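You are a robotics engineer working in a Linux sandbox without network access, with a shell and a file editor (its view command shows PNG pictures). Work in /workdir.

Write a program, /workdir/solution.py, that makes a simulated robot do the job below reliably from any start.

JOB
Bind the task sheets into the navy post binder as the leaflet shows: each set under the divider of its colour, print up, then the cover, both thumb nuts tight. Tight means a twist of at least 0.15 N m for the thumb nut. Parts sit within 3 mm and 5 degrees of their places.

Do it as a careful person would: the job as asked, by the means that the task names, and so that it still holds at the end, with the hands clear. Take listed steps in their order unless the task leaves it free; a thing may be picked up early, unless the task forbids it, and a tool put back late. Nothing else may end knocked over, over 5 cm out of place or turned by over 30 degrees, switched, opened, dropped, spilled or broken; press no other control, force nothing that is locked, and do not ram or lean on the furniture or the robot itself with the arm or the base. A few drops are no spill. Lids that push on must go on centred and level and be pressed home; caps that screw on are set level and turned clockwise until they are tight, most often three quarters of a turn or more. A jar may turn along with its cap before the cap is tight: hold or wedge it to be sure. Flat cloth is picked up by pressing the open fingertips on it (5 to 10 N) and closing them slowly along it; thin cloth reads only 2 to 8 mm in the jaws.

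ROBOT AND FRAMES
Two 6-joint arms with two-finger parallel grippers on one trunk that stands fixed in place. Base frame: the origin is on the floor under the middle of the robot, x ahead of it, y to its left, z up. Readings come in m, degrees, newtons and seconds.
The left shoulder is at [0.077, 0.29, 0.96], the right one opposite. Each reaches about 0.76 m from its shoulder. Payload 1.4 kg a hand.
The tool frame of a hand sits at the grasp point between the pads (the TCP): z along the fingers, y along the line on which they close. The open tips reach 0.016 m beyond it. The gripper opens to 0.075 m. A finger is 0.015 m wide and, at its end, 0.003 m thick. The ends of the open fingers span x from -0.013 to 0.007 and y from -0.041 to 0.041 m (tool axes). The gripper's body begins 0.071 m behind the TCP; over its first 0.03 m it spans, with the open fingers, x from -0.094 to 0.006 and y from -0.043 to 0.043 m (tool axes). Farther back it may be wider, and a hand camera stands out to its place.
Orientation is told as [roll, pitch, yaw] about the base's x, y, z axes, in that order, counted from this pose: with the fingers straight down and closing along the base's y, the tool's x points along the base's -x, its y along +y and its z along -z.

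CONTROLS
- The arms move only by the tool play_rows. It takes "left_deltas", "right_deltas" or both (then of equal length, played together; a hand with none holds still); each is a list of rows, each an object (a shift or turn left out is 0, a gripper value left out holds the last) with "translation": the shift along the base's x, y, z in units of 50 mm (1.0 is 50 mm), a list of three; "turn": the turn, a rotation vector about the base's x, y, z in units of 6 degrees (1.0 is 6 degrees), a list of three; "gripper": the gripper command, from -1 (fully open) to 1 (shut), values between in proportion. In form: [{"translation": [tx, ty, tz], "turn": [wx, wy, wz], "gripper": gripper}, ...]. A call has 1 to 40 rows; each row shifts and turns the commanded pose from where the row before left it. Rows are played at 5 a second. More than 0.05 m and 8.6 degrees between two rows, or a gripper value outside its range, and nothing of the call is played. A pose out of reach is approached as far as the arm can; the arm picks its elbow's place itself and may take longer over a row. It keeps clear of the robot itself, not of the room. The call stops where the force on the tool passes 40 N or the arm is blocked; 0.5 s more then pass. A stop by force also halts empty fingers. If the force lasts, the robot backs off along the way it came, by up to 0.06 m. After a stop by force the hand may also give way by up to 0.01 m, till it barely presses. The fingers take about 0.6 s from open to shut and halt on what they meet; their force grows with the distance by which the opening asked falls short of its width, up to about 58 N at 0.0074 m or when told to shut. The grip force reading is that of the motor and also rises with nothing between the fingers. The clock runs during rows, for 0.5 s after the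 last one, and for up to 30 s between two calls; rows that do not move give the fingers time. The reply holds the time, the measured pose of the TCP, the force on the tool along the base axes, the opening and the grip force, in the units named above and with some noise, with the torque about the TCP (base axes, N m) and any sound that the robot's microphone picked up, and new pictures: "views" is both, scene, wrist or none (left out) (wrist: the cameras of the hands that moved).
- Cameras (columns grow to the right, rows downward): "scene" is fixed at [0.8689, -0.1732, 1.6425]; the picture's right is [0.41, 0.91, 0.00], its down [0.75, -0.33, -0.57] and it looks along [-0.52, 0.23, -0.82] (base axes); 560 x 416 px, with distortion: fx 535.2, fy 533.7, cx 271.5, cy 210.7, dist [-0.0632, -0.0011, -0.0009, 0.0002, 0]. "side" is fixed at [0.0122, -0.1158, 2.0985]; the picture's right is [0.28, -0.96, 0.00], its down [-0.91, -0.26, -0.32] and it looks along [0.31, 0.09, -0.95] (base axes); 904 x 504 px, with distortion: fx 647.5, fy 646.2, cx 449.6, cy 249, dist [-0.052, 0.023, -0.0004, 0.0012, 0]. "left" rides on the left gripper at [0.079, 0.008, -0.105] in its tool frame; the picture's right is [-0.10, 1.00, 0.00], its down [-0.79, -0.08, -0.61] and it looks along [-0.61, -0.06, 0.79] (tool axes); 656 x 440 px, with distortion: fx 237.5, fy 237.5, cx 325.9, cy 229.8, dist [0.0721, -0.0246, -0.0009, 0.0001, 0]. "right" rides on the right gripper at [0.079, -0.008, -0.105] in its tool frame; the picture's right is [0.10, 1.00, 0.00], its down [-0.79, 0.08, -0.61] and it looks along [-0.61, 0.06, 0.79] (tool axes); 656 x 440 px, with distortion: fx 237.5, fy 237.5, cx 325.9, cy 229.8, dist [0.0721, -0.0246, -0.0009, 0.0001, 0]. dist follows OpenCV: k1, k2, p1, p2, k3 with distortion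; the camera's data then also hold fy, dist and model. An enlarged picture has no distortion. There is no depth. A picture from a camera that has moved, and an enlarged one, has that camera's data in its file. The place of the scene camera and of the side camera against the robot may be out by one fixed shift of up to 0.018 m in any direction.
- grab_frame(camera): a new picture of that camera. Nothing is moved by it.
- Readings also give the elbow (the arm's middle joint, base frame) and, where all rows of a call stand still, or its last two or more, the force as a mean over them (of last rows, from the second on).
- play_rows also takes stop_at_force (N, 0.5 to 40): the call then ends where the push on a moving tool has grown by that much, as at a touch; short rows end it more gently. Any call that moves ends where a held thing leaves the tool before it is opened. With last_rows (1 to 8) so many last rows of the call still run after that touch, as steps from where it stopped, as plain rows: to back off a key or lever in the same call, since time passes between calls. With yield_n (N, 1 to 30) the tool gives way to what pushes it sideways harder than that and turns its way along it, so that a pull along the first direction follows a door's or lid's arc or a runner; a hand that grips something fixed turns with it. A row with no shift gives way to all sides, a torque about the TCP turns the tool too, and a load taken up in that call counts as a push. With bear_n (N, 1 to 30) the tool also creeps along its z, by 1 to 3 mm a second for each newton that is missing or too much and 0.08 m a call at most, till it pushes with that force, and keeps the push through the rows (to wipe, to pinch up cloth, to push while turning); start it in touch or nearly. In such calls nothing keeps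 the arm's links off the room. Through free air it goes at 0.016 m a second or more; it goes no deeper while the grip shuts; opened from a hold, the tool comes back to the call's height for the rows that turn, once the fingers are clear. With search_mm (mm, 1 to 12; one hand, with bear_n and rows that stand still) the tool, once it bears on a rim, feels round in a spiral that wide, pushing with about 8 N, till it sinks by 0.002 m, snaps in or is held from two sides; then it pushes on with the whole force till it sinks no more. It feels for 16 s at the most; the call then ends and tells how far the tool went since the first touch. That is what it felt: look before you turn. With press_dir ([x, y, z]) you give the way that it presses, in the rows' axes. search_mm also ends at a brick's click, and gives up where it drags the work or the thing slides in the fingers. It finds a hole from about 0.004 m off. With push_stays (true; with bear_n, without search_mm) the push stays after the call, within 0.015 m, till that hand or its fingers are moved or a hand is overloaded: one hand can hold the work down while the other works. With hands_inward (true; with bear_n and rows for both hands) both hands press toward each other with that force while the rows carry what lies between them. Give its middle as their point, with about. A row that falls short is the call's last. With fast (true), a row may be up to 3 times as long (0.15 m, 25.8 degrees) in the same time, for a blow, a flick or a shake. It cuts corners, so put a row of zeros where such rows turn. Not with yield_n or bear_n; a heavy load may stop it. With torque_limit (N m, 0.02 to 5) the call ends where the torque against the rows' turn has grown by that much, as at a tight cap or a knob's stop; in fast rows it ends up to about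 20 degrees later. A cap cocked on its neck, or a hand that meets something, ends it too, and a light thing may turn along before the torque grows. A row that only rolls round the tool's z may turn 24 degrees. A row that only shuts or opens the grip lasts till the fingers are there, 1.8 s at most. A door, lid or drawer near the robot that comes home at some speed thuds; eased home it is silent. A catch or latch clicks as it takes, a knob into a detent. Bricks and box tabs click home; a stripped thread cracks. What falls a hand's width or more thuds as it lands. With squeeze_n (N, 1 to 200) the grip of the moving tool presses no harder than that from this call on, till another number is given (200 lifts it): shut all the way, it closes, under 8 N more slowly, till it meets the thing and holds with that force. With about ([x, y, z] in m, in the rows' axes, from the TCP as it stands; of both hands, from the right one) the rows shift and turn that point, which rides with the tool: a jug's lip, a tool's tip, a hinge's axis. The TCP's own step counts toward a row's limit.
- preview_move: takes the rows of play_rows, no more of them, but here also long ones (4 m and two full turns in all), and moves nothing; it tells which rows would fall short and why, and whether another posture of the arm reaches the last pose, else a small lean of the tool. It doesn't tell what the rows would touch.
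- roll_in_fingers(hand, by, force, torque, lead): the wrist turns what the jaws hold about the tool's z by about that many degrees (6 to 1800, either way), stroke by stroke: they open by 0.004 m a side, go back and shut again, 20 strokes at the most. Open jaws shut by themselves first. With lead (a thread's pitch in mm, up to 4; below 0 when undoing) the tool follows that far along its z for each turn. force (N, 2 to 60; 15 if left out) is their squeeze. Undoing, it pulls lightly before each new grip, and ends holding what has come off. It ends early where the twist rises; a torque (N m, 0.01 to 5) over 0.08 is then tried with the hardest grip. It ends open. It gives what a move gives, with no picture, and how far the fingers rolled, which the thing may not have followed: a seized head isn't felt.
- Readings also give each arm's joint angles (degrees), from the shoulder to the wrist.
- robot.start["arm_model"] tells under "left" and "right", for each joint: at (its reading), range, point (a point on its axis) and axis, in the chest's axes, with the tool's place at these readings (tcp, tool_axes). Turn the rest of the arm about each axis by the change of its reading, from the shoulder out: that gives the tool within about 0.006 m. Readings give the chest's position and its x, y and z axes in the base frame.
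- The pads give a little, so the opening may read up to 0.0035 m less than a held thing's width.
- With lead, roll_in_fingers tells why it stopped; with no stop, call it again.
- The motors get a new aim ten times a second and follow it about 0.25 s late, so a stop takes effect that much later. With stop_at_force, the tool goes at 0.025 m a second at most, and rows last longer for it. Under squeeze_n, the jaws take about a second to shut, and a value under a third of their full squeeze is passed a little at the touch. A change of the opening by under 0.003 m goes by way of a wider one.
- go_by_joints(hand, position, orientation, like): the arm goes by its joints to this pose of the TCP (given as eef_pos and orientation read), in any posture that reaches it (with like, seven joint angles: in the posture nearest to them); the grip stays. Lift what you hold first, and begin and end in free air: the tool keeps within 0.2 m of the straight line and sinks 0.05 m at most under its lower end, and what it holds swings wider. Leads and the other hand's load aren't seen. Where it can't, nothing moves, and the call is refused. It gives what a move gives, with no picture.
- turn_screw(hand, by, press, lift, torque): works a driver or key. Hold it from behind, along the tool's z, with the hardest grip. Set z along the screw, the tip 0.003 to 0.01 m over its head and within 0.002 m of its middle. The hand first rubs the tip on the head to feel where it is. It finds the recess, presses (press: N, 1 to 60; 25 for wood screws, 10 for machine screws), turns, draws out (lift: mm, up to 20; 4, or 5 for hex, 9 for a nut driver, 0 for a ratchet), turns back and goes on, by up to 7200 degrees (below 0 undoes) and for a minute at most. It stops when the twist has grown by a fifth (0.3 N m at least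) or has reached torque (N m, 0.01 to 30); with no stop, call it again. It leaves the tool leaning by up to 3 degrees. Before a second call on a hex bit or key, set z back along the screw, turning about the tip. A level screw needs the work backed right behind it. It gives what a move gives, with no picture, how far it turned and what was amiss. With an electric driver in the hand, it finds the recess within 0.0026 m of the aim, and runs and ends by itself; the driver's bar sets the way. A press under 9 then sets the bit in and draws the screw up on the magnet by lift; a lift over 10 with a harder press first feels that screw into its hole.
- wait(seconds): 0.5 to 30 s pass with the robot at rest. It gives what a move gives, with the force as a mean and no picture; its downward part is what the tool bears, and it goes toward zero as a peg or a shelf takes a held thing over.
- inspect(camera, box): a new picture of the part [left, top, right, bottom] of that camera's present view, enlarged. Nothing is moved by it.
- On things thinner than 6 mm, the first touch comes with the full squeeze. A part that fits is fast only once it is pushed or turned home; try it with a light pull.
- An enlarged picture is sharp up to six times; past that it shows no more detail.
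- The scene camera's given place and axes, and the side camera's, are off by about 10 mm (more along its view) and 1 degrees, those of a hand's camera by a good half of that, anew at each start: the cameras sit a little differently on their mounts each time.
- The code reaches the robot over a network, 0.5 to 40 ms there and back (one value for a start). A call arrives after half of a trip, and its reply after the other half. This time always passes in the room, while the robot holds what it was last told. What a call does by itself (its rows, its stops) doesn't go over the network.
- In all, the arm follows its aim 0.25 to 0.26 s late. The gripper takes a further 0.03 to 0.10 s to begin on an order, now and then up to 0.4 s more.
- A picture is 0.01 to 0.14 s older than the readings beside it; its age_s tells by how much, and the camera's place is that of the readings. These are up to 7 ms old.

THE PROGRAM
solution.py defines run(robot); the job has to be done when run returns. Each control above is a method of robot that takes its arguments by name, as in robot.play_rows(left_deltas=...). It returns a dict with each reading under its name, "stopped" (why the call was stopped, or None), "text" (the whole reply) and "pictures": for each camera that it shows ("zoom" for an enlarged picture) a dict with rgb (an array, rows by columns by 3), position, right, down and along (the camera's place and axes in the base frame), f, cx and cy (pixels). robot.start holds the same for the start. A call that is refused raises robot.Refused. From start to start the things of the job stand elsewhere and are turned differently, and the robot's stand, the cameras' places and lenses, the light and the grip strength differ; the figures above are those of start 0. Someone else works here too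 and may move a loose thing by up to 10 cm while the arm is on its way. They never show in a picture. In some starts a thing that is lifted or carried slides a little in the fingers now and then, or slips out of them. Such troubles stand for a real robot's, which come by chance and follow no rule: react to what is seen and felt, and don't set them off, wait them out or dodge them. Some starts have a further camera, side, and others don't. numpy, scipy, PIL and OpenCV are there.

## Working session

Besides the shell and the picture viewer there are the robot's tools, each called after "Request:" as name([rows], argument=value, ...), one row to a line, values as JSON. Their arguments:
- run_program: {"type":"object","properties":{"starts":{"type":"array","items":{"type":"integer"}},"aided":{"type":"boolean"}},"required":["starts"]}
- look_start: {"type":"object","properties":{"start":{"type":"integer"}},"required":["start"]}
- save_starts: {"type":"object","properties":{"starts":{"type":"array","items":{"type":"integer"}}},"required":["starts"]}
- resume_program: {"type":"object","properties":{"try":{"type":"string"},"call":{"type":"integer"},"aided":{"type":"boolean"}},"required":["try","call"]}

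Start 0 reads:
clock: 0.0
left_eef_pos: [0.3048, 0.1365, 0.9737]
left_orientation: [-0.5, -0.1, -0.3]
left_ft_force: [-1.0, 0.5, -0.9]
left_wrist_torque: [-0.02, -0.05, 0.01]
left_opening: 0.0752
left_grip_force: 0.0
left_joint angles: [29.3, 12.7, 0.0, 91.8, 75.1, 89.6, 29.1]
left_elbow: [0.1281, 0.262, 1.2181]
right_eef_pos: [0.2619, -0.4603, 0.995]
right_orientation: [-0.5, 0.2, -0.2]
right_ft_force: [0.6, -0.1, -0.5]
right_wrist_torque: [0.01, 0.02, -0.01]
right_opening: 0.0752
right_grip_force: 0.1
right_joint angles: [-32.8, 4.7, 0.0, 96.4, 78.9, 90.5, -32.6]
right_elbow: [0.095, -0.3218, 1.2229]
chest position: [-0.0, 0.0, 0.9599]
chest axes: [[1.0, -0.0002, 0.0], [0.0002, 1.0, 0.0], [0.0, 0.0, 1.0]]
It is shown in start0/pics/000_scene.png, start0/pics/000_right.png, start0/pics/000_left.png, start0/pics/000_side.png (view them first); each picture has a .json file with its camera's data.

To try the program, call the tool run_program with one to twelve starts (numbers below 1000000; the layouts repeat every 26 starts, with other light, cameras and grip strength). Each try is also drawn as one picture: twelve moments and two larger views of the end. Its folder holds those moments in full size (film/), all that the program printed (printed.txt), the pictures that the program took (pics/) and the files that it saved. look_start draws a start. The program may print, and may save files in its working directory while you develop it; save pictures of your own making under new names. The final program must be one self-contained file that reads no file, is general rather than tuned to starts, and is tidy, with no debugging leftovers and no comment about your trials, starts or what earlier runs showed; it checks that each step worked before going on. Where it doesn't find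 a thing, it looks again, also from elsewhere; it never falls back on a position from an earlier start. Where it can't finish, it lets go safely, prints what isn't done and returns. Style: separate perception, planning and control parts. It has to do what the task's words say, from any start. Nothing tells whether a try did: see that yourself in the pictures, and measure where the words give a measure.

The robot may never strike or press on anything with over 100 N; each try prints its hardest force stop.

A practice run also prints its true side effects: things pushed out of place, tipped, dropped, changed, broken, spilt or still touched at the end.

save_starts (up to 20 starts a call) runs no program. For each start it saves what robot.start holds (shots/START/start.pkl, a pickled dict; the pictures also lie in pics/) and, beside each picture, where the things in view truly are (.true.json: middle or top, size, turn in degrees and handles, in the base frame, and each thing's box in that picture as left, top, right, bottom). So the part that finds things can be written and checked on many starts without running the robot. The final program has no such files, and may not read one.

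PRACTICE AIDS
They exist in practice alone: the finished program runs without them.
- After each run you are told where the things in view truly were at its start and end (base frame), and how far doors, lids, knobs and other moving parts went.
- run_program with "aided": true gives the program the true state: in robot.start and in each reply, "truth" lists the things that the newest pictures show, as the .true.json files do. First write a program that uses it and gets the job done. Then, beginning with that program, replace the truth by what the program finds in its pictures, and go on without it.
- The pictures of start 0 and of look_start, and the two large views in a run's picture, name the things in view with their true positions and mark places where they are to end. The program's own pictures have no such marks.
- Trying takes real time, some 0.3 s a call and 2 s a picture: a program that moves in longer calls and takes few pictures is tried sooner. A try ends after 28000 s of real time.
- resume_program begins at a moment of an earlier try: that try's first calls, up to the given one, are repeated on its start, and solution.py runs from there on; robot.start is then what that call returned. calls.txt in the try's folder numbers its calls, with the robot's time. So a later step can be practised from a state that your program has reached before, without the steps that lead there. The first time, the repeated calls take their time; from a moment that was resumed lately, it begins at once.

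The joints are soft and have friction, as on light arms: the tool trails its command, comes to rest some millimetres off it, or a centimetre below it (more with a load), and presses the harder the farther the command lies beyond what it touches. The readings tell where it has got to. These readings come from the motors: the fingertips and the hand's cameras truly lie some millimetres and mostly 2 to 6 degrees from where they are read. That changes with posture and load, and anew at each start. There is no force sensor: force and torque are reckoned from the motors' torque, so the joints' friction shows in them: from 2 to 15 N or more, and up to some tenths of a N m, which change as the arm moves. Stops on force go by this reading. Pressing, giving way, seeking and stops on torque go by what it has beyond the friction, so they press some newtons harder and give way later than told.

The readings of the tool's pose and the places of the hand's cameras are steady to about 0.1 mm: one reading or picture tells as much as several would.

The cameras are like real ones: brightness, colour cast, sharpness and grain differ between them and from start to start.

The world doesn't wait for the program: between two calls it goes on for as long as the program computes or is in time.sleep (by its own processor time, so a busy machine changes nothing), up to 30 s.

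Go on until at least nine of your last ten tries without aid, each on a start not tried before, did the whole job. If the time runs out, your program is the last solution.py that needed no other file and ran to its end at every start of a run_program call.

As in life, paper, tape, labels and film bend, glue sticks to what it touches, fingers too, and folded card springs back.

```bash
cd /workdir; ls -laR . | head -60; nproc; free -g; python3 -V; cat start0/pics/*.json | head -150
```

```text
.:
total 16
drwxr-xr-x  4 agent agent 4096 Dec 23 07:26 .
drwxr-xr-x 22 root  root  4096 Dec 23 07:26 ..
drwxr-xr-x  2 agent agent 4096 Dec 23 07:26 pics
drwxr-xr-x  3 agent agent 4096 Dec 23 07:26 start0

./pics:
total 8
drwxr-xr-x 2 agent agent 4096 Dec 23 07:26 .
drwxr-xr-x 4 agent agent 4096 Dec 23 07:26 ..

./start0:
total 12
drwxr-xr-x 3 agent agent 4096 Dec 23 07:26 .
drwxr-xr-x 4 agent agent 4096 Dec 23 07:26 ..
drwxr-xr-x 2 agent agent 4096 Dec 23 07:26 pics

./start0/pics:
total 1736
drwxr-xr-x 2 agent agent   4096 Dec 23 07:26 .
drwxr-xr-x 3 agent agent   4096 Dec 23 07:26 ..
-rw-r--r-- 1 agent agent    277 Jan  1  1970 000_left.json
-rw-r--r-- 1 agent agent 350012 Jan  1  1970 000_left.png
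-rw-r--r-- 1 agent agent    277 Jan  1  1970 000_right.json
-rw-r--r-- 1 agent agent 404139 Jan  1  1970 000_right.png
-rw-r--r-- 1 agent agent    277 Jan  1  1970 000_scene.json
-rw-r--r-- 1 agent agent 394737 Jan  1  1970 000_scene.png
-rw-r--r-- 1 agent agent    276 Jan  1  1970 000_side.json
-rw-r--r-- 1 agent agent 596345 Jan  1  1970 000_side.png
2
               total        used        free      shared  buff/cache   available
Mem:               3           0           3           0           0           3
Swap:              0           0           0
Python 3.13.15
{"position": [0.2261, 0.1442, 1.078], "right": [0.1024, 0.9947, -0.0089], "down": [0.7859, -0.0754, 0.6137], "along": [0.6098, -0.0698, -0.7894], "f": 237.5, "cx": 325.9, "cy": 229.8, "fy": 237.5, "dist": [0.0721, -0.0246, -0.0009, 0.0001, 0], "model": "radial", "age_s": 0.03}{"position": [0.182, -0.4665, 1.101], "right": [-0.0936, 0.9956, -0.0075], "down": [0.7903, 0.0788, 0.6077], "along": [0.6056, 0.0509, -0.7942], "f": 237.5, "cx": 325.9, "cy": 229.8, "fy": 237.5, "dist": [0.0721, -0.0246, -0.0009, 0.0001, 0], "model": "radial", "age_s": 0.022}{"position": [0.8689, -0.1732, 1.6425], "right": [0.4068, 0.9135, 0.0], "down": [0.7509, -0.3344, -0.5695], "along": [-0.5202, 0.2317, -0.822], "f": 535.2, "cx": 271.5, "cy": 210.7, "fy": 533.7, "dist": [-0.0632, -0.0011, -0.0009, 0.0002, 0], "model": "radial", "age_s": 0.107}{"position": [0.0122, -0.1158, 2.0985], "right": [0.2764, -0.9611, 0.0], "down": [-0.9108, -0.2619, -0.3193], "along": [0.3068, 0.0882, -0.9477], "f": 647.5, "cx": 449.6, "cy": 249.0, "fy": 646.2, "dist": [-0.052, 0.023, -0.0004, 0.0012, 0], "model": "radial", "age_s": 0.056}
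```

View /workdir/start0/pics/000_scene.png

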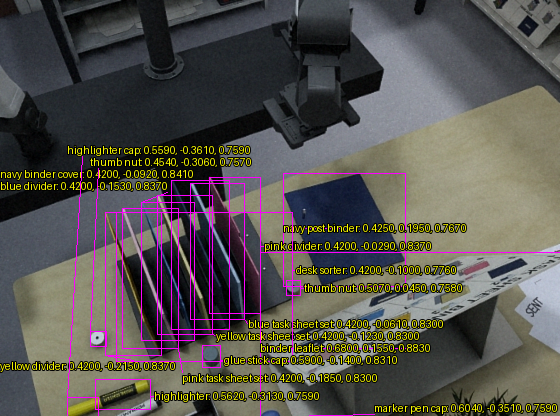

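View /workdir/start0/pics/000_side.png

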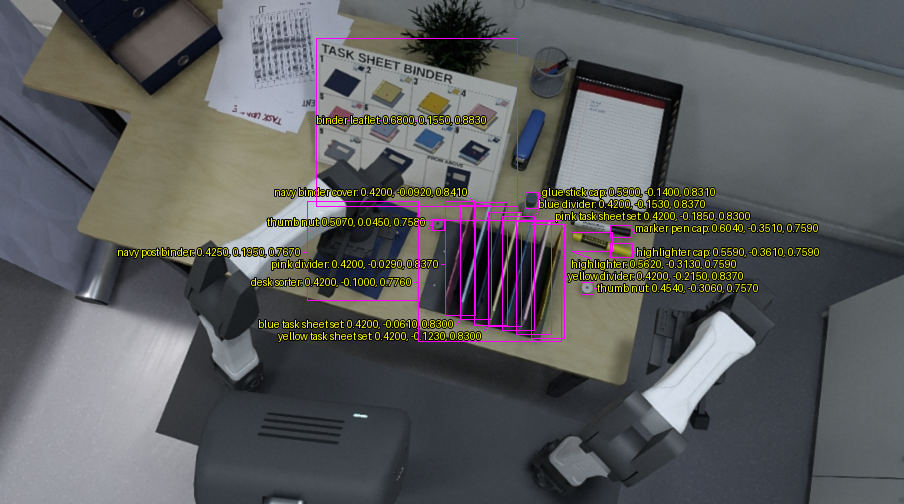

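View /workdir/start0/pics/000_left.png

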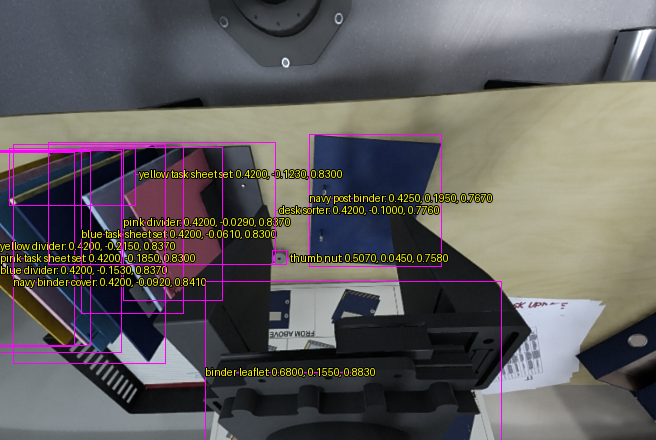

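View /workdir/start0/pics/000_right.png

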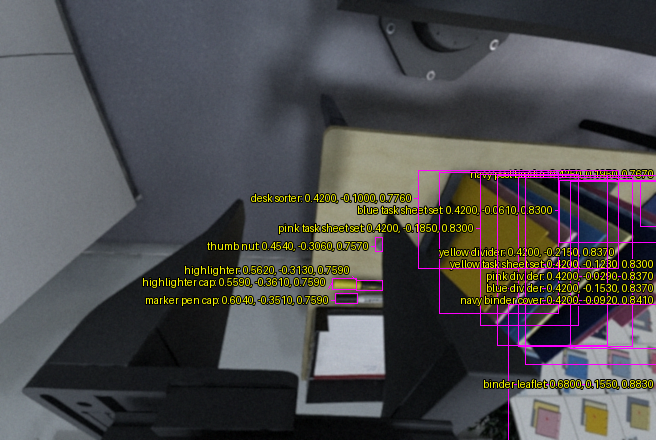

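Request:
save_starts(starts=[0,1,2,3,4,5,6,7,8,9,10,11,12])

```text
shots/0: start.pkl, pics/000_scene.true.json, pics/000_right.true.json, pics/000_left.true.json, pics/000_side.true.json
shots/1: start.pkl, pics/000_scene.true.json, pics/000_right.true.json, pics/000_left.true.json, pics/000_side.true.json
shots/2: start.pkl, pics/000_scene.true.json, pics/000_right.true.json, pics/000_left.true.json, pics/000_side.true.json
shots/3: start.pkl, pics/000_scene.true.json, pics/000_right.true.json, pics/000_left.true.json, pics/000_side.true.json
shots/4: start.pkl, pics/000_scene.true.json, pics/000_right.true.json, pics/000_left.true.json, pics/000_side.true.json
shots/5: start.pkl, pics/000_scene.true.json, pics/000_right.true.json, pics/000_left.true.json, pics/000_side.true.json
shots/6: start.pkl, pics/000_scene.true.json, pics/000_right.true.json, pics/000_left.true.json, pics/000_side.true.json
shots/7: start.pkl, pics/000_scene.true.json, pics/000_right.true.json, pics/000_left.true.json, pics/000_side.true.json
shots/8: start.pkl, pics/000_scene.true.json, pics/000_right.true.json, pics/000_left.true.json, pics/000_side.true.json
shots/9: start.pkl, pics/000_scene.true.json, pics/000_right.true.json, pics/000_left.true.json, pics/000_side.true.json
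shots/10: start.pkl, pics/000_scene.true.json, pics/000_right.true.json, pics/000_left.true.json, pics/000_side.true.json
shots/11: start.pkl, pics/000_scene.true.json, pics/000_right.true.json, pics/000_left.true.json, pics/000_side.true.json
shots/12: start.pkl, pics/000_scene.true.json, pics/000_right.true.json, pics/000_left.true.json, pics/000_side.true.json
```

```bash
cd /workdir; ls -R shots/0; cat shots/0/pics/000_side.true.json; echo; python3 -c "
import pickle,pprint
d=pickle.load(open('shots/0/start.pkl','rb'))
for k,v in d.items():
    if k=='pictures':
        for c,p in v.items(): print(c,{a:(b.shape if a=='rgb' else b) for a,b in p.items()})
    else: print(k,':',v)
"; pip list 2>/dev/null
```

```text
shots/0:
pics
start.pkl

shots/0/pics:
000_left.json
000_left.png
000_left.true.json
000_right.json
000_right.png
000_right.true.json
000_scene.json
000_scene.png
000_scene.true.json
000_side.json
000_side.png
000_side.true.json
{"time_s": 0.0, "things": [{"name": "navy post binder", "centre": [0.425, 0.195, 0.767], "size": [0.17, 0.22, 0.034], "yaw": 83.0, "tilt": 0, "foot_top_z": [0.75, 0.784], "box": [307, 201, 418, 300]}, {"name": "yellow task sheet set", "centre": [0.42, -0.123, 0.83], "size": [0.148, 0.21, 0.004], "yaw": -86.0, "tilt": 90, "foot_top_z": [0.756, 0.904], "box": [488, 212, 521, 326]}, {"name": "yellow divider", "centre": [0.42, -0.215, 0.837], "size": [0.162, 0.21, 0.002], "yaw": 90.0, "tilt": 91, "foot_top_z": [0.756, 0.918], "box": [531, 224, 564, 338]}, {"name": "pink task sheet set", "centre": [0.42, -0.185, 0.83], "size": [0.148, 0.21, 0.004], "yaw": -85.0, "tilt": 90, "foot_top_z": [0.756, 0.904], "box": [516, 221, 551, 334]}, {"name": "pink divider", "centre": [0.42, -0.029, 0.837], "size": [0.162, 0.21, 0.002], "yaw": 90.0, "tilt":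 91, "foot_top_z": [0.756, 0.918], "box": [445, 201, 475, 315]}, {"name": "blue task sheet set", "centre": [0.42, -0.061, 0.83], "size": [0.148, 0.21, 0.004], "yaw": -89.0, "tilt": 90, "foot_top_z": [0.756, 0.904], "box": [460, 205, 491, 319]}, {"name": "blue divider", "centre": [0.42, -0.153, 0.837], "size": [0.162, 0.21, 0.002], "yaw": 90.0, "tilt": 91, "foot_top_z": [0.756, 0.918], "box": [502, 216, 534, 330]}, {"name": "navy binder cover", "centre": [0.42, -0.092, 0.841], "size": [0.17, 0.22, 0.003], "yaw": -85.0, "tilt": 90, "foot_top_z": [0.756, 0.926], "box": [474, 202, 507, 325]}, {"name": "thumb nut", "centre": [0.507, 0.045, 0.758], "size": [0.025, 0.025, 0.014], "yaw": 148.0, "tilt": 7, "foot_top_z": [0.749, 0.767], "box": [432, 219, 444, 230]}, {"name": "thumb nut", "centre": [0.454, -0.306, 0.757], "size": [0.025, 0.025, 0.014], "yaw": -38.0, "tilt": 0, "foot_top_z": [0.75, 0.764], "box": [581, 282, 593, 294]}, {"name": "desk sorter", "centre": [0.42, -0.1, 0.776], "size": [0.27, 0.21, 0.052], "yaw": -90.0, "tilt": 0, "foot_top_z": [0.75, 0.802], "box": [418, 220, 561, 341]}, {"name": "highlighter cap", "centre": [0.559, -0.361, 0.759], "size": [0.018, 0.018, 0.046], "yaw": 178.0, "tilt": 90, "foot_top_z": [0.748, 0.77], "box": [610, 243, 632, 257]}, {"name": "binder leaflet", "centre": [0.68, 0.155, 0.883], "size": [0.42, 0.193, 0.265], "yaw": -90.0, "tilt": 0, "foot_top_z": [0.75, 1.015], "box": [316, 38, 517, 206]}, {"name": "highlighter", "centre": [0.562, -0.313, 0.759], "size": [0.018, 0.018, 0.126], "yaw": 177.0, "tilt": 90, "foot_top_z": [0.748, 0.77], "box": [571, 232, 612, 251]}, {"name": "glue stick cap", "centre": [0.59, -0.14, 0.831], "size": [0.025, 0.025, 0.03], "yaw": -90.0, "tilt": 0, "foot_top_z": [0.816, 0.846], "box": [525, 192, 538, 208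]}, {"name": "marker pen cap", "centre": [0.604, -0.351, 0.759], "size": [0.018, 0.018, 0.046], "yaw": 2.0, "tilt": 90, "foot_top_z": [0.748, 0.77], "box": [610, 225, 631, 237]}]}
stopped : None
text : clock: 0.0
left_eef_pos: [0.3048, 0.1365, 0.9737]
left_orientation: [-0.5, -0.1, -0.3]
left_ft_force: [-1.0, 0.5, -0.9]
left_wrist_torque: [-0.02, -0.05, 0.01]
left_opening: 0.0752
left_grip_force: 0.0
left_joint angles: [29.3, 12.7, 0.0, 91.8, 75.1, 89.6, 29.1]
left_elbow: [0.1281, 0.262, 1.2181]
right_eef_pos: [0.2619, -0.4603, 0.995]
right_orientation: [-0.5, 0.2, -0.2]
right_ft_force: [0.6, -0.1, -0.5]
right_wrist_torque: [0.01, 0.02, -0.01]
right_opening: 0.0752
right_grip_force: 0.1
right_joint angles: [-32.8, 4.7, 0.0, 96.4, 78.9, 90.5, -32.6]
right_elbow: [0.095, -0.3218, 1.2229]
chest position: [-0.0, 0.0, 0.9599]
chest axes: [[1.0, -0.0002, 0.0], [0.0002, 1.0, 0.0], [0.0, 0.0, 1.0]]
clock : 0.0
left_eef_pos : [0.3048, 0.1365, 0.9737]
left_orientation : [-0.5, -0.1, -0.3]
left_ft_force : [-1.0, 0.5, -0.9]
left_wrist_torque : [-0.02, -0.05, 0.01]
left_opening : 0.0752
left_grip_force : 0.0
left_joint angles : [29.3, 12.7, 0.0, 91.8, 75.1, 89.6, 29.1]
left_elbow : [0.1281, 0.262, 1.2181]
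right_eef_pos : [0.2619, -0.4603, 0.995]
right_orientation : [-0.5, 0.2, -0.2]
right_ft_force : [0.6, -0.1, -0.5]
right_wrist_torque : [0.01, 0.02, -0.01]
right_opening : 0.0752
right_grip_force : 0.1
right_joint angles : [-32.8, 4.7, 0.0, 96.4, 78.9, 90.5, -32.6]
right_elbow : [0.095, -0.3218, 1.2229]
chest position : [-0.0, 0.0, 0.9599]
chest axes : [[1.0, -0.0002, 0.0], [0.0002, 1.0, 0.0], [0.0, 0.0, 1.0]]
scene {'position': array([ 0.8689, -0.1732,  1.6425]), 'right': array([0.4068, 0.9135, 0.    ]), 'down': array([ 0.7509, -0.3344, -0.5695]), 'along': array([-0.5202,  0.2317, -0.822 ]), 'f': 535.2, 'cx': 271.5, 'cy': 210.7, 'fy': 533.7, 'dist': array([-0.0632, -0.0011, -0.0009,  0.0002,  0.    ]), 'model': 'radial', 'age_s': 0.107, 'rgb': (416, 560, 3)}
right {'position': array([ 0.182 , -0.4665,  1.101 ]), 'right': array([-0.0936,  0.9956, -0.0075]), 'down': array([0.7903, 0.0788, 0.6077]), 'along': array([ 0.6056,  0.0509, -0.7942]), 'f': 237.5, 'cx': 325.9, 'cy': 229.8, 'fy': 237.5, 'dist': array([ 0.0721, -0.0246, -0.0009,  0.0001,  0.    ]), 'model': 'radial', 'age_s': 0.022, 'rgb': (440, 656, 3)}
left {'position': array([0.2261, 0.1442, 1.078 ]), 'right': array([ 0.1024,  0.9947, -0.0089]), 'down': array([ 0.7859, -0.0754,  0.6137]), 'along': array([ 0.6098, -0.0698, -0.7894]), 'f': 237.5, 'cx': 325.9, 'cy': 229.8, 'fy': 237.5, 'dist': array([ 0.0721, -0.0246, -0.0009,  0.0001,  0.    ]), 'model': 'radial', 'age_s': 0.03, 'rgb': (440, 656, 3)}
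side {'position': array([ 0.0122, -0.1158,  2.0985]), 'right': array([ 0.2764, -0.9611,  0.    ]), 'down': array([-0.9108, -0.2619, -0.3193]), 'along': array([ 0.3068,  0.0882, -0.9477]), 'f': 647.5, 'cx': 449.6, 'cy': 249.0, 'fy': 646.2, 'dist': array([-0.052 ,  0.023 , -0.0004,  0.0012,  0.    ]), 'model': 'radial', 'age_s': 0.056, 'rgb': (504, 904, 3)}
arm_model : {'left': {'at': [29.34, 12.7, 0.0, 91.84, 75.1, 89.6, 29.09], 'range': [[-148.0, 173.0], [-88.0, 118.0], [0.0, 0.0], [2.0, 175.0], [-88.0, 88.0], [2.0, 178.0], [-118.0, 118.0]], 'point': [[0.06, 0.3, -0.0409], [0.0774, 0.2902, 0.0], [0.0774, 0.2902, 0.0], [0.128, 0.2617, 0.2575], [0.3479, 0.1381, 0.2541], [0.3827, 0.1186, 0.1804], [0.3484, 0.1376, 0.1448]], 'axis': [[0.0, 0.0, -1.0], [0.4901, 0.8717, 0.0], [0.0, 0.0, 0.0], [0.4901, 0.8717, 0.0], [0.4901, 0.8717, 0.0], [0.8717, -0.4901, 0.0063], [-0.0021, 0.0091, 1.0]], 'slides': [False, False, False, False, False, False, False], 'tcp': [0.3046, 0.1366, 0.0137], 'tool_axes': [[-1.0, 0.0045, -0.0021], [0.0045, 0.9999, -0.0091], [0.0021, -0.0091, -1.0]]}, 'right': {'at': [-32.8, 4.66, 0.0, 96.37, 78.91, 90.51, -32.6], 'range': [[-148.0, 173.0], [-88.0, 118.0], [0.0, 0.0], [2.0, 175.0], [-88.0, 88.0], [2.0, 178.0], [-118.0, 118.0]], 'point': [[0.06, -0.3, -0.0409], [0.0768, -0.3108, 0.0], [0.0768, -0.3108, 0.0], [0.0949, -0.3224, 0.2631], [0.3067, -0.4589, 0.2751], [0.3399, -0.4804, 0.2012], [0.3066, -0.4592, 0.1658]], 'axis': [[0.0, 0.0, 1.0], [0.5416, 0.8406, 0.0], [0.0, 0.0, 0.0], [0.5416, 0.8406, 0.0], [0.5416, 0.8406, 0.0], [-0.8406, 0.5416, -0.0009], [-0.0041, -0.008, -1.0]], 'slides': [False, False, False, False, False, False, False], 'tcp': [0.262, -0.4601, 0.035], 'tool_axes': [[-1.0, 0.0034, 0.004], [0.0034, 1.0, -0.008], [-0.0041, -0.008, -1.0]]}}
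```

Request:
save_starts(starts=[13,14,15,16,17,18,19,20,21,22,23,24,25])

```text
shots/13: start.pkl, pics/000_scene.true.json, pics/000_right.true.json, pics/000_left.true.json, pics/000_side.true.json
shots/14: start.pkl, pics/000_scene.true.json, pics/000_right.true.json, pics/000_left.true.json, pics/000_side.true.json
shots/15: start.pkl, pics/000_scene.true.json, pics/000_right.true.json, pics/000_left.true.json, pics/000_side.true.json
shots/16: start.pkl, pics/000_scene.true.json, pics/000_right.true.json, pics/000_left.true.json, pics/000_side.true.json
shots/17: start.pkl, pics/000_scene.true.json, pics/000_right.true.json, pics/000_left.true.json, pics/000_side.true.json
shots/18: start.pkl, pics/000_scene.true.json, pics/000_right.true.json, pics/000_left.true.json, pics/000_side.true.json
shots/19: start.pkl, pics/000_scene.true.json, pics/000_right.true.json, pics/000_left.true.json, pics/000_side.true.json
shots/20: start.pkl, pics/000_scene.true.json, pics/000_right.true.json, pics/000_left.true.json, pics/000_side.true.json
shots/21: start.pkl, pics/000_scene.true.json, pics/000_right.true.json, pics/000_left.true.json, pics/000_side.true.json
shots/22: start.pkl, pics/000_scene.true.json, pics/000_right.true.json, pics/000_left.true.json, pics/000_side.true.json
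shots/23: start.pkl, pics/000_scene.true.json, pics/000_right.true.json, pics/000_left.true.json, pics/000_side.true.json
shots/24: start.pkl, pics/000_scene.true.json, pics/000_right.true.json, pics/000_left.true.json, pics/000_side.true.json
shots/25: start.pkl, pics/000_scene.true.json, pics/000_right.true.json, pics/000_left.true.json, pics/000_side.true.json
```

```bash
cd /workdir; mkdir -p dev out; cat > dev/summ.py <<'E'
import json,pickle,glob,numpy as np,sys
for s in range(26):
    d=pickle.load(open(f'shots/{s}/start.pkl','rb'))
    th={}
    L=[]
    for f in glob.glob(f'shots/{s}/pics/*.true.json'):
        for t in json.load(open(f))['things']:
            k=(t['name'],tuple(t['centre']))
            th[k]=t
    print('== start',s,list(d['pictures']), d['left_eef_pos'],d['right_eef_pos'],d['chest position'],np.round(d['pictures']['scene']['position'],2), np.round(d['pictures']['side']['position'],2) if 'side' in d['pictures'] else None)
    for k,t in sorted(th.items(),key=lambda kv:kv[0][1][1]):
        if s<4 or any(w in t['name'] for w in ['post binder','sorter','thumb','leaflet']):
            print('   ',t['name'],t['centre'],t['size'],t['yaw'],t['tilt'],t['foot_top_z'])
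E
python3 dev/summ.py; python3 -c "import cv2,scipy,numpy;print(cv2.__version__,scipy.__version__,numpy.__version__)"; python3 -c "import matplotlib"; python3 -c "import mujoco"
```

```text
== start 0 ['scene', 'right', 'left', 'side'] [0.3048, 0.1365, 0.9737] [0.2619, -0.4603, 0.995] [-0.0, 0.0, 0.9599] [ 0.87 -0.17  1.64] [ 0.01 -0.12  2.1 ]
    highlighter cap [0.559, -0.361, 0.759] [0.018, 0.018, 0.046] 178.0 90 [0.748, 0.77]
    marker pen cap [0.604, -0.351, 0.759] [0.018, 0.018, 0.046] 2.0 90 [0.748, 0.77]
    highlighter [0.562, -0.313, 0.759] [0.018, 0.018, 0.126] 177.0 90 [0.748, 0.77]
    thumb nut [0.454, -0.306, 0.757] [0.025, 0.025, 0.014] -38.0 0 [0.75, 0.764]
    yellow divider [0.42, -0.215, 0.837] [0.162, 0.21, 0.002] 90.0 91 [0.756, 0.918]
    pink task sheet set [0.42, -0.185, 0.83] [0.148, 0.21, 0.004] -85.0 90 [0.756, 0.904]
    blue divider [0.42, -0.153, 0.837] [0.162, 0.21, 0.002] 90.0 91 [0.756, 0.918]
    glue stick cap [0.59, -0.14, 0.831] [0.025, 0.025, 0.03] -90.0 0 [0.816, 0.846]
    yellow task sheet set [0.42, -0.123, 0.83] [0.148, 0.21, 0.004] -86.0 90 [0.756, 0.904]
    desk sorter [0.42, -0.1, 0.776] [0.27, 0.21, 0.052] -90.0 0 [0.75, 0.802]
    navy binder cover [0.42, -0.092, 0.841] [0.17, 0.22, 0.003] -85.0 90 [0.756, 0.926]
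    blue task sheet set [0.42, -0.061, 0.83] [0.148, 0.21, 0.004] -89.0 90 [0.756, 0.904]
    pink divider [0.42, -0.029, 0.837] [0.162, 0.21, 0.002] 90.0 91 [0.756, 0.918]
    thumb nut [0.507, 0.045, 0.758] [0.025, 0.025, 0.014] 148.0 7 [0.749, 0.767]
    binder leaflet [0.68, 0.155, 0.883] [0.42, 0.193, 0.265] -90.0 0 [0.75, 1.015]
    navy post binder [0.425, 0.195, 0.767] [0.17, 0.22, 0.034] 83.0 0 [0.75, 0.784]
== start 1 ['scene', 'right', 'left', 'side'] [0.3452, 0.1927, 0.9735] [0.286, -0.4232, 1.0054] [-0.0, 0.0001, 0.9599] [ 0.92 -0.21  1.62] [0.2  0.26 1.75]
    highlighter cap [0.61, -0.311, 0.759] [0.018, 0.018, 0.046] 178.0 90 [0.748, 0.77]
    highlighter [0.612, -0.263, 0.759] [0.018, 0.018, 0.126] 177.0 90 [0.748, 0.77]
    thumb nut [0.516, -0.236, 0.757] [0.025, 0.025, 0.014] 114.0 0 [0.75, 0.764]
    yellow divider [0.47, -0.165, 0.837] [0.162, 0.21, 0.002] 90.0 91 [0.756, 0.918]
    pink task sheet set [0.47, -0.135, 0.83] [0.148, 0.21, 0.004] -90.0 90 [0.756, 0.904]
    blue divider [0.47, -0.103, 0.837] [0.162, 0.21, 0.002] 90.0 91 [0.756, 0.918]
    glue stick cap [0.64, -0.09, 0.831] [0.025, 0.025, 0.03] -90.0 0 [0.816, 0.846]
    glue stick [0.64, -0.09, 0.793] [0.025, 0.025, 0.087] -90.0 0 [0.75, 0.837]
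    yellow task sheet set [0.47, -0.073, 0.83] [0.148, 0.21, 0.004] -90.0 90 [0.756, 0.904]
    desk sorter [0.47, -0.05, 0.776] [0.27, 0.21, 0.052] -90.0 0 [0.75, 0.802]
    navy binder cover [0.47, -0.042, 0.841] [0.17, 0.22, 0.003] -90.0 90 [0.756, 0.926]
    blue task sheet set [0.47, -0.011, 0.83] [0.148, 0.21, 0.004] -90.0 90 [0.756, 0.904]
    pink divider [0.47, 0.021, 0.837] [0.162, 0.21, 0.002] 90.0 91 [0.756, 0.918]
    thumb nut [0.369, 0.121, 0.757] [0.025, 0.025, 0.014] -147.0 0 [0.75, 0.764]
    binder leaflet [0.706, 0.219, 0.883] [0.42, 0.193, 0.265] -89.0 0 [0.75, 1.015]
    navy post binder [0.464, 0.311, 0.767] [0.17, 0.22, 0.034] -19.0 0 [0.75, 0.784]
== start 2 ['scene', 'right', 'left', 'side'] [0.3148, 0.1151, 0.9737] [0.2654, -0.4593, 0.9947] [-0.0001, -0.0002, 0.9601] [ 0.8  -0.31  1.64] [0.04 0.7  1.23]
    highlighter cap [0.559, -0.361, 0.759] [0.018, 0.018, 0.046] 178.0 90 [0.748, 0.77]
    highlighter [0.562, -0.313, 0.759] [0.018, 0.018, 0.126] 177.0 90 [0.748, 0.77]
    thumb nut [0.345, -0.268, 0.757] [0.025, 0.025, 0.014] 48.0 0 [0.75, 0.764]
    yellow divider [0.414, -0.212, 0.837] [0.162, 0.21, 0.002] 90.0 91 [0.756, 0.918]
    pink task sheet set [0.413, -0.182, 0.83] [0.148, 0.21, 0.004] -75.0 90 [0.756, 0.904]
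    blue divider [0.413, -0.15, 0.837] [0.162, 0.21, 0.002] 90.0 91 [0.756, 0.918]
    glue stick cap [0.59, -0.14, 0.831] [0.025, 0.025, 0.03] -90.0 0 [0.816, 0.846]
    glue stick [0.59, -0.14, 0.793] [0.025, 0.025, 0.087] -90.0 0 [0.75, 0.837]
    yellow task sheet set [0.413, -0.12, 0.83] [0.148, 0.21, 0.004] -75.0 90 [0.756, 0.904]
    desk sorter [0.413, -0.097, 0.776] [0.27, 0.21, 0.052] -90.0 0 [0.75, 0.802]
    navy binder cover [0.413, -0.089, 0.841] [0.17, 0.22, 0.003] -76.0 90 [0.756, 0.926]
    blue task sheet set [0.413, -0.058, 0.83] [0.148, 0.21, 0.004] -75.0 90 [0.756, 0.904]
    pink divider [0.413, -0.026, 0.837] [0.162, 0.21, 0.002] 90.0 91 [0.756, 0.918]
    thumb nut [0.497, 0.005, 0.763] [0.025, 0.025, 0.014] -168.0 0 [0.756, 0.77]
    binder leaflet [0.672, 0.172, 0.883] [0.42, 0.193, 0.265] -90.0 0 [0.75, 1.015]
    navy post binder [0.424, 0.223, 0.767] [0.17, 0.22, 0.034] 160.0 0 [0.75, 0.784]
== start 3 ['scene', 'right', 'left', 'side'] [0.3038, 0.1388, 0.9737] [0.2721, -0.4491, 0.9726] [-0.0, -0.0002, 0.9599] [ 0.05 -0.41  1.64] [0.57 0.14 1.76]
    highlighter cap [0.559, -0.361, 0.759] [0.018, 0.018, 0.046] 178.0 90 [0.748, 0.77]
    marker pen cap [0.604, -0.351, 0.759] [0.018, 0.018, 0.046] 2.0 90 [0.748, 0.77]
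    highlighter [0.562, -0.313, 0.759] [0.018, 0.018, 0.126] 177.0 90 [0.748, 0.77]
    marker pen [0.602, -0.303, 0.759] [0.018, 0.018, 0.126] 3.0 90 [0.748, 0.77]
    yellow divider [0.42, -0.215, 0.837] [0.162, 0.21, 0.002] 90.0 91 [0.756, 0.918]
    pink task sheet set [0.42, -0.185, 0.83] [0.148, 0.21, 0.004] -90.0 90 [0.756, 0.904]
    blue divider [0.42, -0.153, 0.837] [0.162, 0.21, 0.002] 90.0 91 [0.756, 0.918]
    yellow task sheet set [0.42, -0.123, 0.83] [0.148, 0.21, 0.004] -90.0 90 [0.756, 0.904]
    desk sorter [0.42, -0.1, 0.776] [0.27, 0.21, 0.052] -90.0 0 [0.75, 0.802]
    navy binder cover [0.42, -0.092, 0.841] [0.17, 0.22, 0.003] -90.0 90 [0.756, 0.926]
    blue task sheet set [0.42, -0.061, 0.83] [0.148, 0.21, 0.004] -90.0 90 [0.756, 0.904]
    pink divider [0.42, -0.029, 0.837] [0.162, 0.21, 0.002] 90.0 91 [0.756, 0.918]
    thumb nut [0.285, -0.001, 0.757] [0.025, 0.025, 0.014] -65.0 0 [0.75, 0.764]
    thumb nut [0.434, 0.078, 0.757] [0.025, 0.025, 0.014] 8.0 0 [0.75, 0.764]
    binder leaflet [0.68, 0.155, 0.883] [0.42, 0.193, 0.265] -90.0 0 [0.75, 1.015]
    navy post binder [0.427, 0.25, 0.767] [0.17, 0.22, 0.034] 60.0 0 [0.75, 0.784]
== start 4 ['scene', 'right', 'left', 'side'] [0.266, 0.0603, 0.9739] [0.2332, -0.491, 1.0255] [0.0, -0.0001, 0.9599] [ 0.05 -0.51  1.63] [0.15 0.08 1.74]
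    desk sorter [0.455, -0.168, 0.776] [0.27, 0.21, 0.052] -85.0 0 [0.75, 0.802]
    thumb nut [0.358, -0.076, 0.763] [0.025, 0.025, 0.014] -72.0 0 [0.756, 0.77]
    thumb nut [0.375, -0.031, 0.758] [0.025, 0.025, 0.014] 6.0 8 [0.749, 0.766]
    navy post binder [0.466, 0.132, 0.767] [0.17, 0.22, 0.034] 103.0 0 [0.75, 0.784]
== start 5 ['scene', 'right', 'left', 'side'] [0.3206, 0.0955, 0.9736] [0.2275, -0.499, 0.974] [0.0002, -0.0001, 0.9601] [ 0.97 -0.36  1.52] [ 0.19 -0.27  1.74]
    desk sorter [0.461, -0.23, 0.776] [0.27, 0.21, 0.052] -97.0 0 [0.75, 0.802]
    thumb nut [0.544, -0.115, 0.763] [0.025, 0.025, 0.014] 179.0 0 [0.756, 0.77]
    thumb nut [0.453, -0.043, 0.757] [0.025, 0.025, 0.014] -73.0 0 [0.75, 0.764]
    binder leaflet [0.73, 0.055, 0.883] [0.42, 0.193, 0.265] -90.0 0 [0.75, 1.015]
    navy post binder [0.476, 0.157, 0.767] [0.17, 0.22, 0.034] -112.0 0 [0.75, 0.784]
== start 6 ['scene', 'right', 'left', 'side'] [0.3004, 0.1477, 0.9951] [0.3419, -0.1967, 0.9736] [-0.0, -0.0, 0.9601] [0.92 0.22 1.49] [0.12 1.07 1.21]
    thumb nut [0.398, -0.391, 0.757] [0.025, 0.025, 0.014] -100.0 0 [0.75, 0.764]
    desk sorter [0.437, -0.104, 0.776] [0.27, 0.21, 0.052] -91.0 0 [0.75, 0.802]
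    thumb nut [0.3, -0.051, 0.757] [0.025, 0.025, 0.014] -4.0 0 [0.75, 0.764]
    navy post binder [0.407, 0.198, 0.767] [0.17, 0.22, 0.034] 168.0 0 [0.75, 0.784]
== start 7 ['scene', 'right', 'left', 'side'] [0.3449, 0.192, 0.9736] [0.2716, -0.4494, 0.9734] [-0.0, 0.0001, 0.9601] [ 0.83 -0.17  1.62] [-0.01 -0.01  2.1 ]
    desk sorter [0.372, -0.106, 0.776] [0.27, 0.21, 0.052] -90.0 0 [0.75, 0.802]
    thumb nut [0.458, 0.08, 0.757] [0.025, 0.025, 0.014] 65.0 0 [0.75, 0.764]
    thumb nut [0.227, 0.092, 0.757] [0.025, 0.025, 0.014] 112.0 0 [0.75, 0.764]
    binder leaflet [0.63, 0.155, 0.883] [0.42, 0.193, 0.265] -90.0 0 [0.75, 1.015]
    navy post binder [0.379, 0.25, 0.767] [0.17, 0.22, 0.034] 66.0 0 [0.75, 0.784]
== start 8 ['scene', 'right', 'left', 'side'] [0.2541, 0.0988, 1.0111] [0.2552, -0.4694, 0.9959] [-0.0001, -0.0002, 0.96] [ 0.96 -0.54  1.4 ] [0.13 0.71 1.15]
    thumb nut [0.56, -0.359, 0.757] [0.025, 0.025, 0.014] -91.0 0 [0.75, 0.764]
    desk sorter [0.47, -0.15, 0.776] [0.27, 0.21, 0.052] -90.0 0 [0.75, 0.802]
    thumb nut [0.578, 0.0, 0.757] [0.025, 0.025, 0.014] -48.0 0 [0.75, 0.764]
    navy post binder [0.462, 0.224, 0.767] [0.17, 0.22, 0.034] 178.0 0 [0.75, 0.784]
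== start 9 ['scene', 'right', 'left', 'side'] [0.3651, 0.2158, 0.9738] [0.2703, -0.4511, 1.0057] [-0.0, -0.0, 0.9601] [ 0.92 -0.23  1.57] [ 0.14 -0.08  1.77]
    desk sorter [0.404, -0.099, 0.776] [0.27, 0.21, 0.052] -92.0 0 [0.75, 0.802]
    thumb nut [0.417, 0.018, 0.763] [0.025, 0.025, 0.014] -106.0 0 [0.756, 0.77]
    thumb nut [0.298, 0.04, 0.76] [0.025, 0.025, 0.014] 20.0 39 [0.744, 0.776]
    binder leaflet [0.68, 0.155, 0.883] [0.42, 0.193, 0.265] -90.0 0 [0.75, 1.015]
    navy post binder [0.416, 0.25, 0.767] [0.17, 0.22, 0.034] 126.0 0 [0.75, 0.784]
== start 10 ['scene', 'right', 'left', 'side'] [0.3181, 0.2335, 1.0166] [0.2945, -0.4094, 0.9984] [-0.0001, -0.0, 0.9602] [ 0.46 -0.1   1.81] [0.04 0.77 1.23]
    desk sorter [0.473, -0.002, 0.776] [0.27, 0.21, 0.052] -89.0 0 [0.75, 0.802]
    thumb nut [0.431, 0.116, 0.763] [0.025, 0.025, 0.014] -111.0 4 [0.755, 0.772]
    thumb nut [0.517, 0.148, 0.757] [0.025, 0.025, 0.014] -7.0 0 [0.75, 0.764]
    binder leaflet [0.718, 0.269, 0.883] [0.42, 0.193, 0.265] -89.0 0 [0.75, 1.015]
    navy post binder [0.459, 0.339, 0.767] [0.17, 0.22, 0.034] -112.0 0 [0.75, 0.784]
== start 11 ['scene', 'right', 'left', 'side'] [0.2692, 0.0522, 0.9735] [0.2206, -0.5067, 0.9727] [-0.0001, 0.0, 0.96] [0.93 0.18 1.5 ] [0.19 0.05 1.73]
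    desk sorter [0.458, -0.217, 0.776] [0.27, 0.21, 0.052] -88.0 0 [0.75, 0.802]
    thumb nut [0.517, -0.106, 0.763] [0.025, 0.025, 0.014] 75.0 0 [0.756, 0.77]
    thumb nut [0.491, -0.038, 0.757] [0.025, 0.025, 0.014] -104.0 0 [0.75, 0.764]
    binder leaflet [0.688, 0.06, 0.883] [0.42, 0.193, 0.265] -89.0 0 [0.75, 1.015]
    navy post binder [0.446, 0.109, 0.767] [0.17, 0.22, 0.034] 82.0 0 [0.75, 0.784]
== start 12 ['scene', 'right', 'left', 'side'] [0.3316, 0.2161, 0.9733] [0.2773, -0.4374, 0.9735] [0.0, 0.0, 0.96] [0.98 0.37 1.47] [ 0.12 -0.21  1.74]
    desk sorter [0.464, -0.061, 0.776] [0.27, 0.21, 0.052] -94.0 0 [0.75, 0.802]
    thumb nut [0.581, 0.069, 0.76] [0.025, 0.025, 0.014] -114.0 41 [0.745, 0.775]
    thumb nut [0.392, 0.074, 0.763] [0.025, 0.025, 0.014] -17.0 0 [0.756, 0.77]
    binder leaflet [0.72, 0.204, 0.883] [0.42, 0.193, 0.265] -89.0 0 [0.75, 1.015]
    navy post binder [0.46, 0.259, 0.767] [0.17, 0.22, 0.034] -165.0 0 [0.75, 0.784]
== start 13 ['scene', 'right', 'left', 'side'] [0.3063, 0.2513, 0.9735] [0.3007, -0.3946, 1.0042] [-0.0001, -0.0, 0.9601] [0.91 0.26 1.62] [0.12 0.25 1.77]
    desk sorter [0.442, 0.015, 0.776] [0.27, 0.21, 0.052] -89.0 0 [0.75, 0.802]
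    thumb nut [0.417, 0.145, 0.763] [0.025, 0.025, 0.014] 177.0 0 [0.756, 0.77]
    thumb nut [0.347, 0.192, 0.757] [0.025, 0.025, 0.014] -15.0 0 [0.75, 0.764]
    binder leaflet [0.68, 0.255, 0.883] [0.42, 0.193, 0.265] -90.0 0 [0.75, 1.015]
    navy post binder [0.435, 0.371, 0.767] [0.17, 0.22, 0.034] 163.0 0 [0.75, 0.784]
== start 14 ['scene', 'right', 'left', 'side'] [0.3102, 0.1227, 0.9739] [0.2492, -0.473, 0.9736] [-0.0, 0.0001, 0.9601] [ 0.65 -0.51  1.59] [ 0.14 -0.22  1.74]
    desk sorter [0.417, -0.175, 0.776] [0.27, 0.21, 0.052] -94.0 0 [0.75, 0.802]
    thumb nut [0.366, 0.027, 0.757] [0.025, 0.025, 0.014] 175.0 0 [0.75, 0.764]
    thumb nut [0.466, 0.06, 0.757] [0.025, 0.025, 0.014] -177.0 0 [0.75, 0.764]
    binder leaflet [0.669, 0.104, 0.883] [0.42, 0.193, 0.265] -89.0 0 [0.75, 1.015]
    navy post binder [0.433, 0.225, 0.767] [0.17, 0.22, 0.034] -176.0 0 [0.75, 0.784]
== start 15 ['scene', 'right', 'left', 'side'] [0.2741, 0.0141, 0.9735] [0.2039, -0.5152, 0.9731] [0.0001, 0.0001, 0.9601] [ 0.93 -0.38  1.58] [ 0.21 -0.14  1.77]
    thumb nut [0.447, -0.38, 0.757] [0.025, 0.025, 0.014] -134.0 0 [0.75, 0.764]
    desk sorter [0.47, -0.2, 0.776] [0.27, 0.21, 0.052] -90.0 0 [0.75, 0.802]
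    thumb nut [0.421, -0.044, 0.757] [0.025, 0.025, 0.014] 28.0 0 [0.75, 0.764]
    navy post binder [0.47, 0.106, 0.767] [0.17, 0.22, 0.034] -106.0 0 [0.75, 0.784]
== start 16 ['scene', 'right', 'left', 'side'] [0.3142, 0.1116, 0.974] [0.2366, -0.4933, 0.9736] [-0.0001, -0.0001, 0.9597] [ 0.19 -0.56  1.62] [0.34 0.05 1.77]
    desk sorter [0.47, -0.2, 0.776] [0.27, 0.21, 0.052] -90.0 0 [0.75, 0.802]
    thumb nut [0.498, -0.027, 0.757] [0.025, 0.025, 0.014] -5.0 0 [0.75, 0.764]
    thumb nut [0.354, 0.028, 0.757] [0.025, 0.025, 0.014] -162.0 0 [0.75, 0.764]
    binder leaflet [0.73, 0.055, 0.883] [0.42, 0.193, 0.265] -90.0 0 [0.75, 1.015]
    navy post binder [0.508, 0.15, 0.767] [0.17, 0.22, 0.034] -166.0 0 [0.75, 0.784]
== start 17 ['scene', 'right', 'left', 'side'] [0.3093, 0.2447, 0.9735] [0.2861, -0.4218, 0.9718] [-0.0001, -0.0001, 0.9601] [ 0.98 -0.24  1.56] [ 0.13 -0.11  1.77]
    desk sorter [0.47, -0.05, 0.776] [0.27, 0.21, 0.052] -90.0 0 [0.75, 0.802]
    thumb nut [0.371, 0.123, 0.757] [0.025, 0.025, 0.014] 133.0 0 [0.75, 0.764]
    thumb nut [0.515, 0.128, 0.757] [0.025, 0.025, 0.014] -142.0 0 [0.75, 0.764]
    binder leaflet [0.715, 0.207, 0.883] [0.42, 0.193, 0.265] -90.0 0 [0.75, 1.015]
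    navy post binder [0.455, 0.327, 0.767] [0.17, 0.22, 0.034] 163.0 0 [0.75, 0.784]
== start 18 ['scene', 'right', 'left', 'side'] [0.3102, 0.1262, 0.9737] [0.2468, -0.4754, 0.9729] [0.0002, 0.0002, 0.9599] [ 0.93 -0.45  1.5 ] [ 0.2  -0.06  1.75]
    thumb nut [0.418, -0.322, 0.757] [0.025, 0.025, 0.014] -140.0 0 [0.75, 0.764]
    desk sorter [0.47, -0.15, 0.776] [0.27, 0.21, 0.052] -90.0 0 [0.75, 0.802]
    thumb nut [0.564, -0.006, 0.759] [0.025, 0.025, 0.014] -31.0 29 [0.745, 0.773]
    binder leaflet [0.721, 0.11, 0.883] [0.42, 0.193, 0.265] -91.0 0 [0.75, 1.015]
    navy post binder [0.489, 0.169, 0.767] [0.17, 0.22, 0.034] 13.0 0 [0.75, 0.784]
== start 19 ['scene', 'right', 'left', 'side'] [0.321, 0.0975, 0.9735] [0.2479, -0.4775, 0.9735] [-0.0001, 0.0001, 0.9601] [ 0.9  -0.35  1.59] [-0.27  0.7   2.16]
    thumb nut [0.395, -0.331, 0.757] [0.025, 0.025, 0.014] 23.0 0 [0.75, 0.764]
    desk sorter [0.47, -0.15, 0.776] [0.27, 0.21, 0.052] -90.0 0 [0.75, 0.802]
    thumb nut [0.565, -0.005, 0.758] [0.025, 0.025, 0.014] -140.0 7 [0.749, 0.767]
    binder leaflet [0.714, 0.111, 0.883] [0.42, 0.193, 0.265] -91.0 0 [0.75, 1.015]
    navy post binder [0.446, 0.17, 0.767] [0.17, 0.22, 0.034] 175.0 0 [0.75, 0.784]
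== start 20 ['scene', 'right', 'left', 'side'] [0.33, 0.2188, 1.0018] [0.2885, -0.4199, 0.9722] [0.0001, 0.0001, 0.96] [0.97 0.2  1.61] [ 0.13 -0.19  1.78]
    desk sorter [0.455, -0.016, 0.776] [0.27, 0.21, 0.052] -93.0 0 [0.75, 0.802]
    thumb nut [0.563, 0.091, 0.763] [0.025, 0.025, 0.014] 106.0 0 [0.756, 0.77]
    thumb nut [0.453, 0.177, 0.757] [0.025, 0.025, 0.014] 116.0 0 [0.75, 0.764]
    binder leaflet [0.713, 0.262, 0.883] [0.42, 0.193, 0.265] -91.0 0 [0.75, 1.015]
    navy post binder [0.477, 0.313, 0.767] [0.17, 0.22, 0.034] -85.0 0 [0.75, 0.784]
== start 21 ['scene', 'right', 'left', 'side'] [0.2708, 0.0445, 0.9735] [0.2036, -0.5166, 0.9737] [0.0001, -0.0, 0.96] [ 0.09 -0.56  1.6 ] [ 0.18 -0.    1.75]
    thumb nut [0.442, -0.414, 0.757] [0.025, 0.025, 0.014] 56.0 0 [0.75, 0.764]
    desk sorter [0.47, -0.2, 0.776] [0.27, 0.21, 0.052] -90.0 0 [0.75, 0.802]
    thumb nut [0.361, -0.056, 0.758] [0.025, 0.025, 0.014] -74.0 7 [0.749, 0.767]
    navy post binder [0.471, 0.121, 0.767] [0.17, 0.22, 0.034] -56.0 0 [0.75, 0.784]
== start 22 ['scene', 'right', 'left', 'side'] [0.2645, 0.0725, 0.9737] [0.2888, -0.1672, 1.0217] [0.0, 0.0001, 0.9598] [0.86 0.06 1.53] [0.21 0.74 1.14]
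    desk sorter [0.441, -0.126, 0.776] [0.27, 0.21, 0.052] -91.0 0 [0.75, 0.802]
    thumb nut [0.305, -0.078, 0.757] [0.025, 0.025, 0.014] -54.0 0 [0.75, 0.764]
    thumb nut [0.531, -0.022, 0.763] [0.025, 0.025, 0.014] -85.0 0 [0.756, 0.77]
    binder leaflet [0.667, 0.119, 0.883] [0.42, 0.193, 0.265] -91.0 0 [0.75, 1.015]
    navy post binder [0.407, 0.129, 0.767] [0.17, 0.22, 0.034] -96.0 0 [0.75, 0.784]
== start 23 ['scene', 'right', 'left', 'side'] [0.2987, 0.1524, 0.9731] [0.2781, -0.4359, 0.9715] [0.0001, 0.0001, 0.9601] [0.93 0.46 1.91] [ 0.14 -0.19  1.76]
    desk sorter [0.408, -0.069, 0.776] [0.27, 0.21, 0.052] -88.0 0 [0.75, 0.802]
    thumb nut [0.321, 0.07, 0.76] [0.025, 0.025, 0.014] -22.0 39 [0.744, 0.775]
    thumb nut [0.496, 0.102, 0.757] [0.025, 0.025, 0.014] 3.0 0 [0.75, 0.764]
    binder leaflet [0.68, 0.205, 0.883] [0.42, 0.193, 0.265] -90.0 0 [0.75, 1.015]
    navy post binder [0.418, 0.257, 0.767] [0.17, 0.22, 0.034] -65.0 0 [0.75, 0.784]
== start 24 ['scene', 'right', 'left', 'side'] [0.3067, 0.131, 0.9738] [0.2663, -0.451, 1.0055] [-0.0001, 0.0, 0.9601] [0.95 0.36 1.45] [0.16 0.78 1.12]
    thumb nut [0.496, -0.284, 0.757] [0.025, 0.025, 0.014] -73.0 0 [0.75, 0.764]
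    desk sorter [0.447, -0.095, 0.776] [0.27, 0.21, 0.052] -92.0 0 [0.75, 0.802]
    thumb nut [0.34, 0.019, 0.76] [0.025, 0.025, 0.014] -153.0 39 [0.744, 0.775]
    binder leaflet [0.68, 0.155, 0.883] [0.42, 0.193, 0.265] -90.0 0 [0.75, 1.015]
    navy post binder [0.427, 0.241, 0.767] [0.17, 0.22, 0.034] -124.0 0 [0.75, 0.784]
== start 25 ['scene', 'right', 'left', 'side'] [0.3355, 0.206, 0.974] [0.2861, -0.4284, 0.9735] [-0.0, -0.0001, 0.9601] [0.84 0.09 1.64] [ 0.07 -0.    1.78]
    thumb nut [0.363, -0.226, 0.757] [0.025, 0.025, 0.014] -176.0 0 [0.75, 0.764]
    desk sorter [0.382, -0.024, 0.776] [0.27, 0.21, 0.052] -86.0 0 [0.75, 0.802]
    thumb nut [0.244, 0.089, 0.757] [0.025, 0.025, 0.014] 158.0 0 [0.75, 0.764]
    binder leaflet [0.63, 0.205, 0.883] [0.42, 0.193, 0.265] -90.0 0 [0.75, 1.015]
    navy post binder [0.377, 0.227, 0.767] [0.17, 0.22, 0.034] -94.0 0 [0.75, 0.784]
4.12.0 1.16.1 2.3.5Traceback (most recent call last):
  File "<string>", line 1, in <module>
    import matplotlib
ModuleNotFoundError: No module named 'matplotlib'
```

```bash
cd /workdir; cat > dev/mos.py <<'E'
import cv2,numpy as np,pickle,sys
def load(s): return pickle.load(open(f'/workdir/shots/{s}/start.pkl','rb'))
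for cam in ['scene','side']:
  for part,rng in enumerate([range(0,9),range(9,18),range(18,26)]):
    ims=[]
    for s in rng:
        im=load(s)['pictures'][cam]['rgb'][...,::-1]
        sh=im.shape
        sc=min(620/sh[1],440/sh[0])
        im=cv2.resize(im,None,fx=sc,fy=sc,interpolation=cv2.INTER_AREA)
        c=np.zeros((440,620,3),np.uint8); c[:im.shape[0],:im.shape[1]]=im
        cv2.putText(c,f'{s} {sh[1]}x{sh[0]}',(5,20),0,0.7,(0,255,255),2)
        ims.append(c)
    while len(ims)<9: ims.append(np.zeros_like(ims[0]))
    cv2.imwrite(f'out/mos_{cam}{part}.jpg',np.vstack([np.hstack(ims[i*3:i*3+3]) for i in range(3)]),[1,90])
E
python3 dev/mos.py
```

```text
(no output)
```

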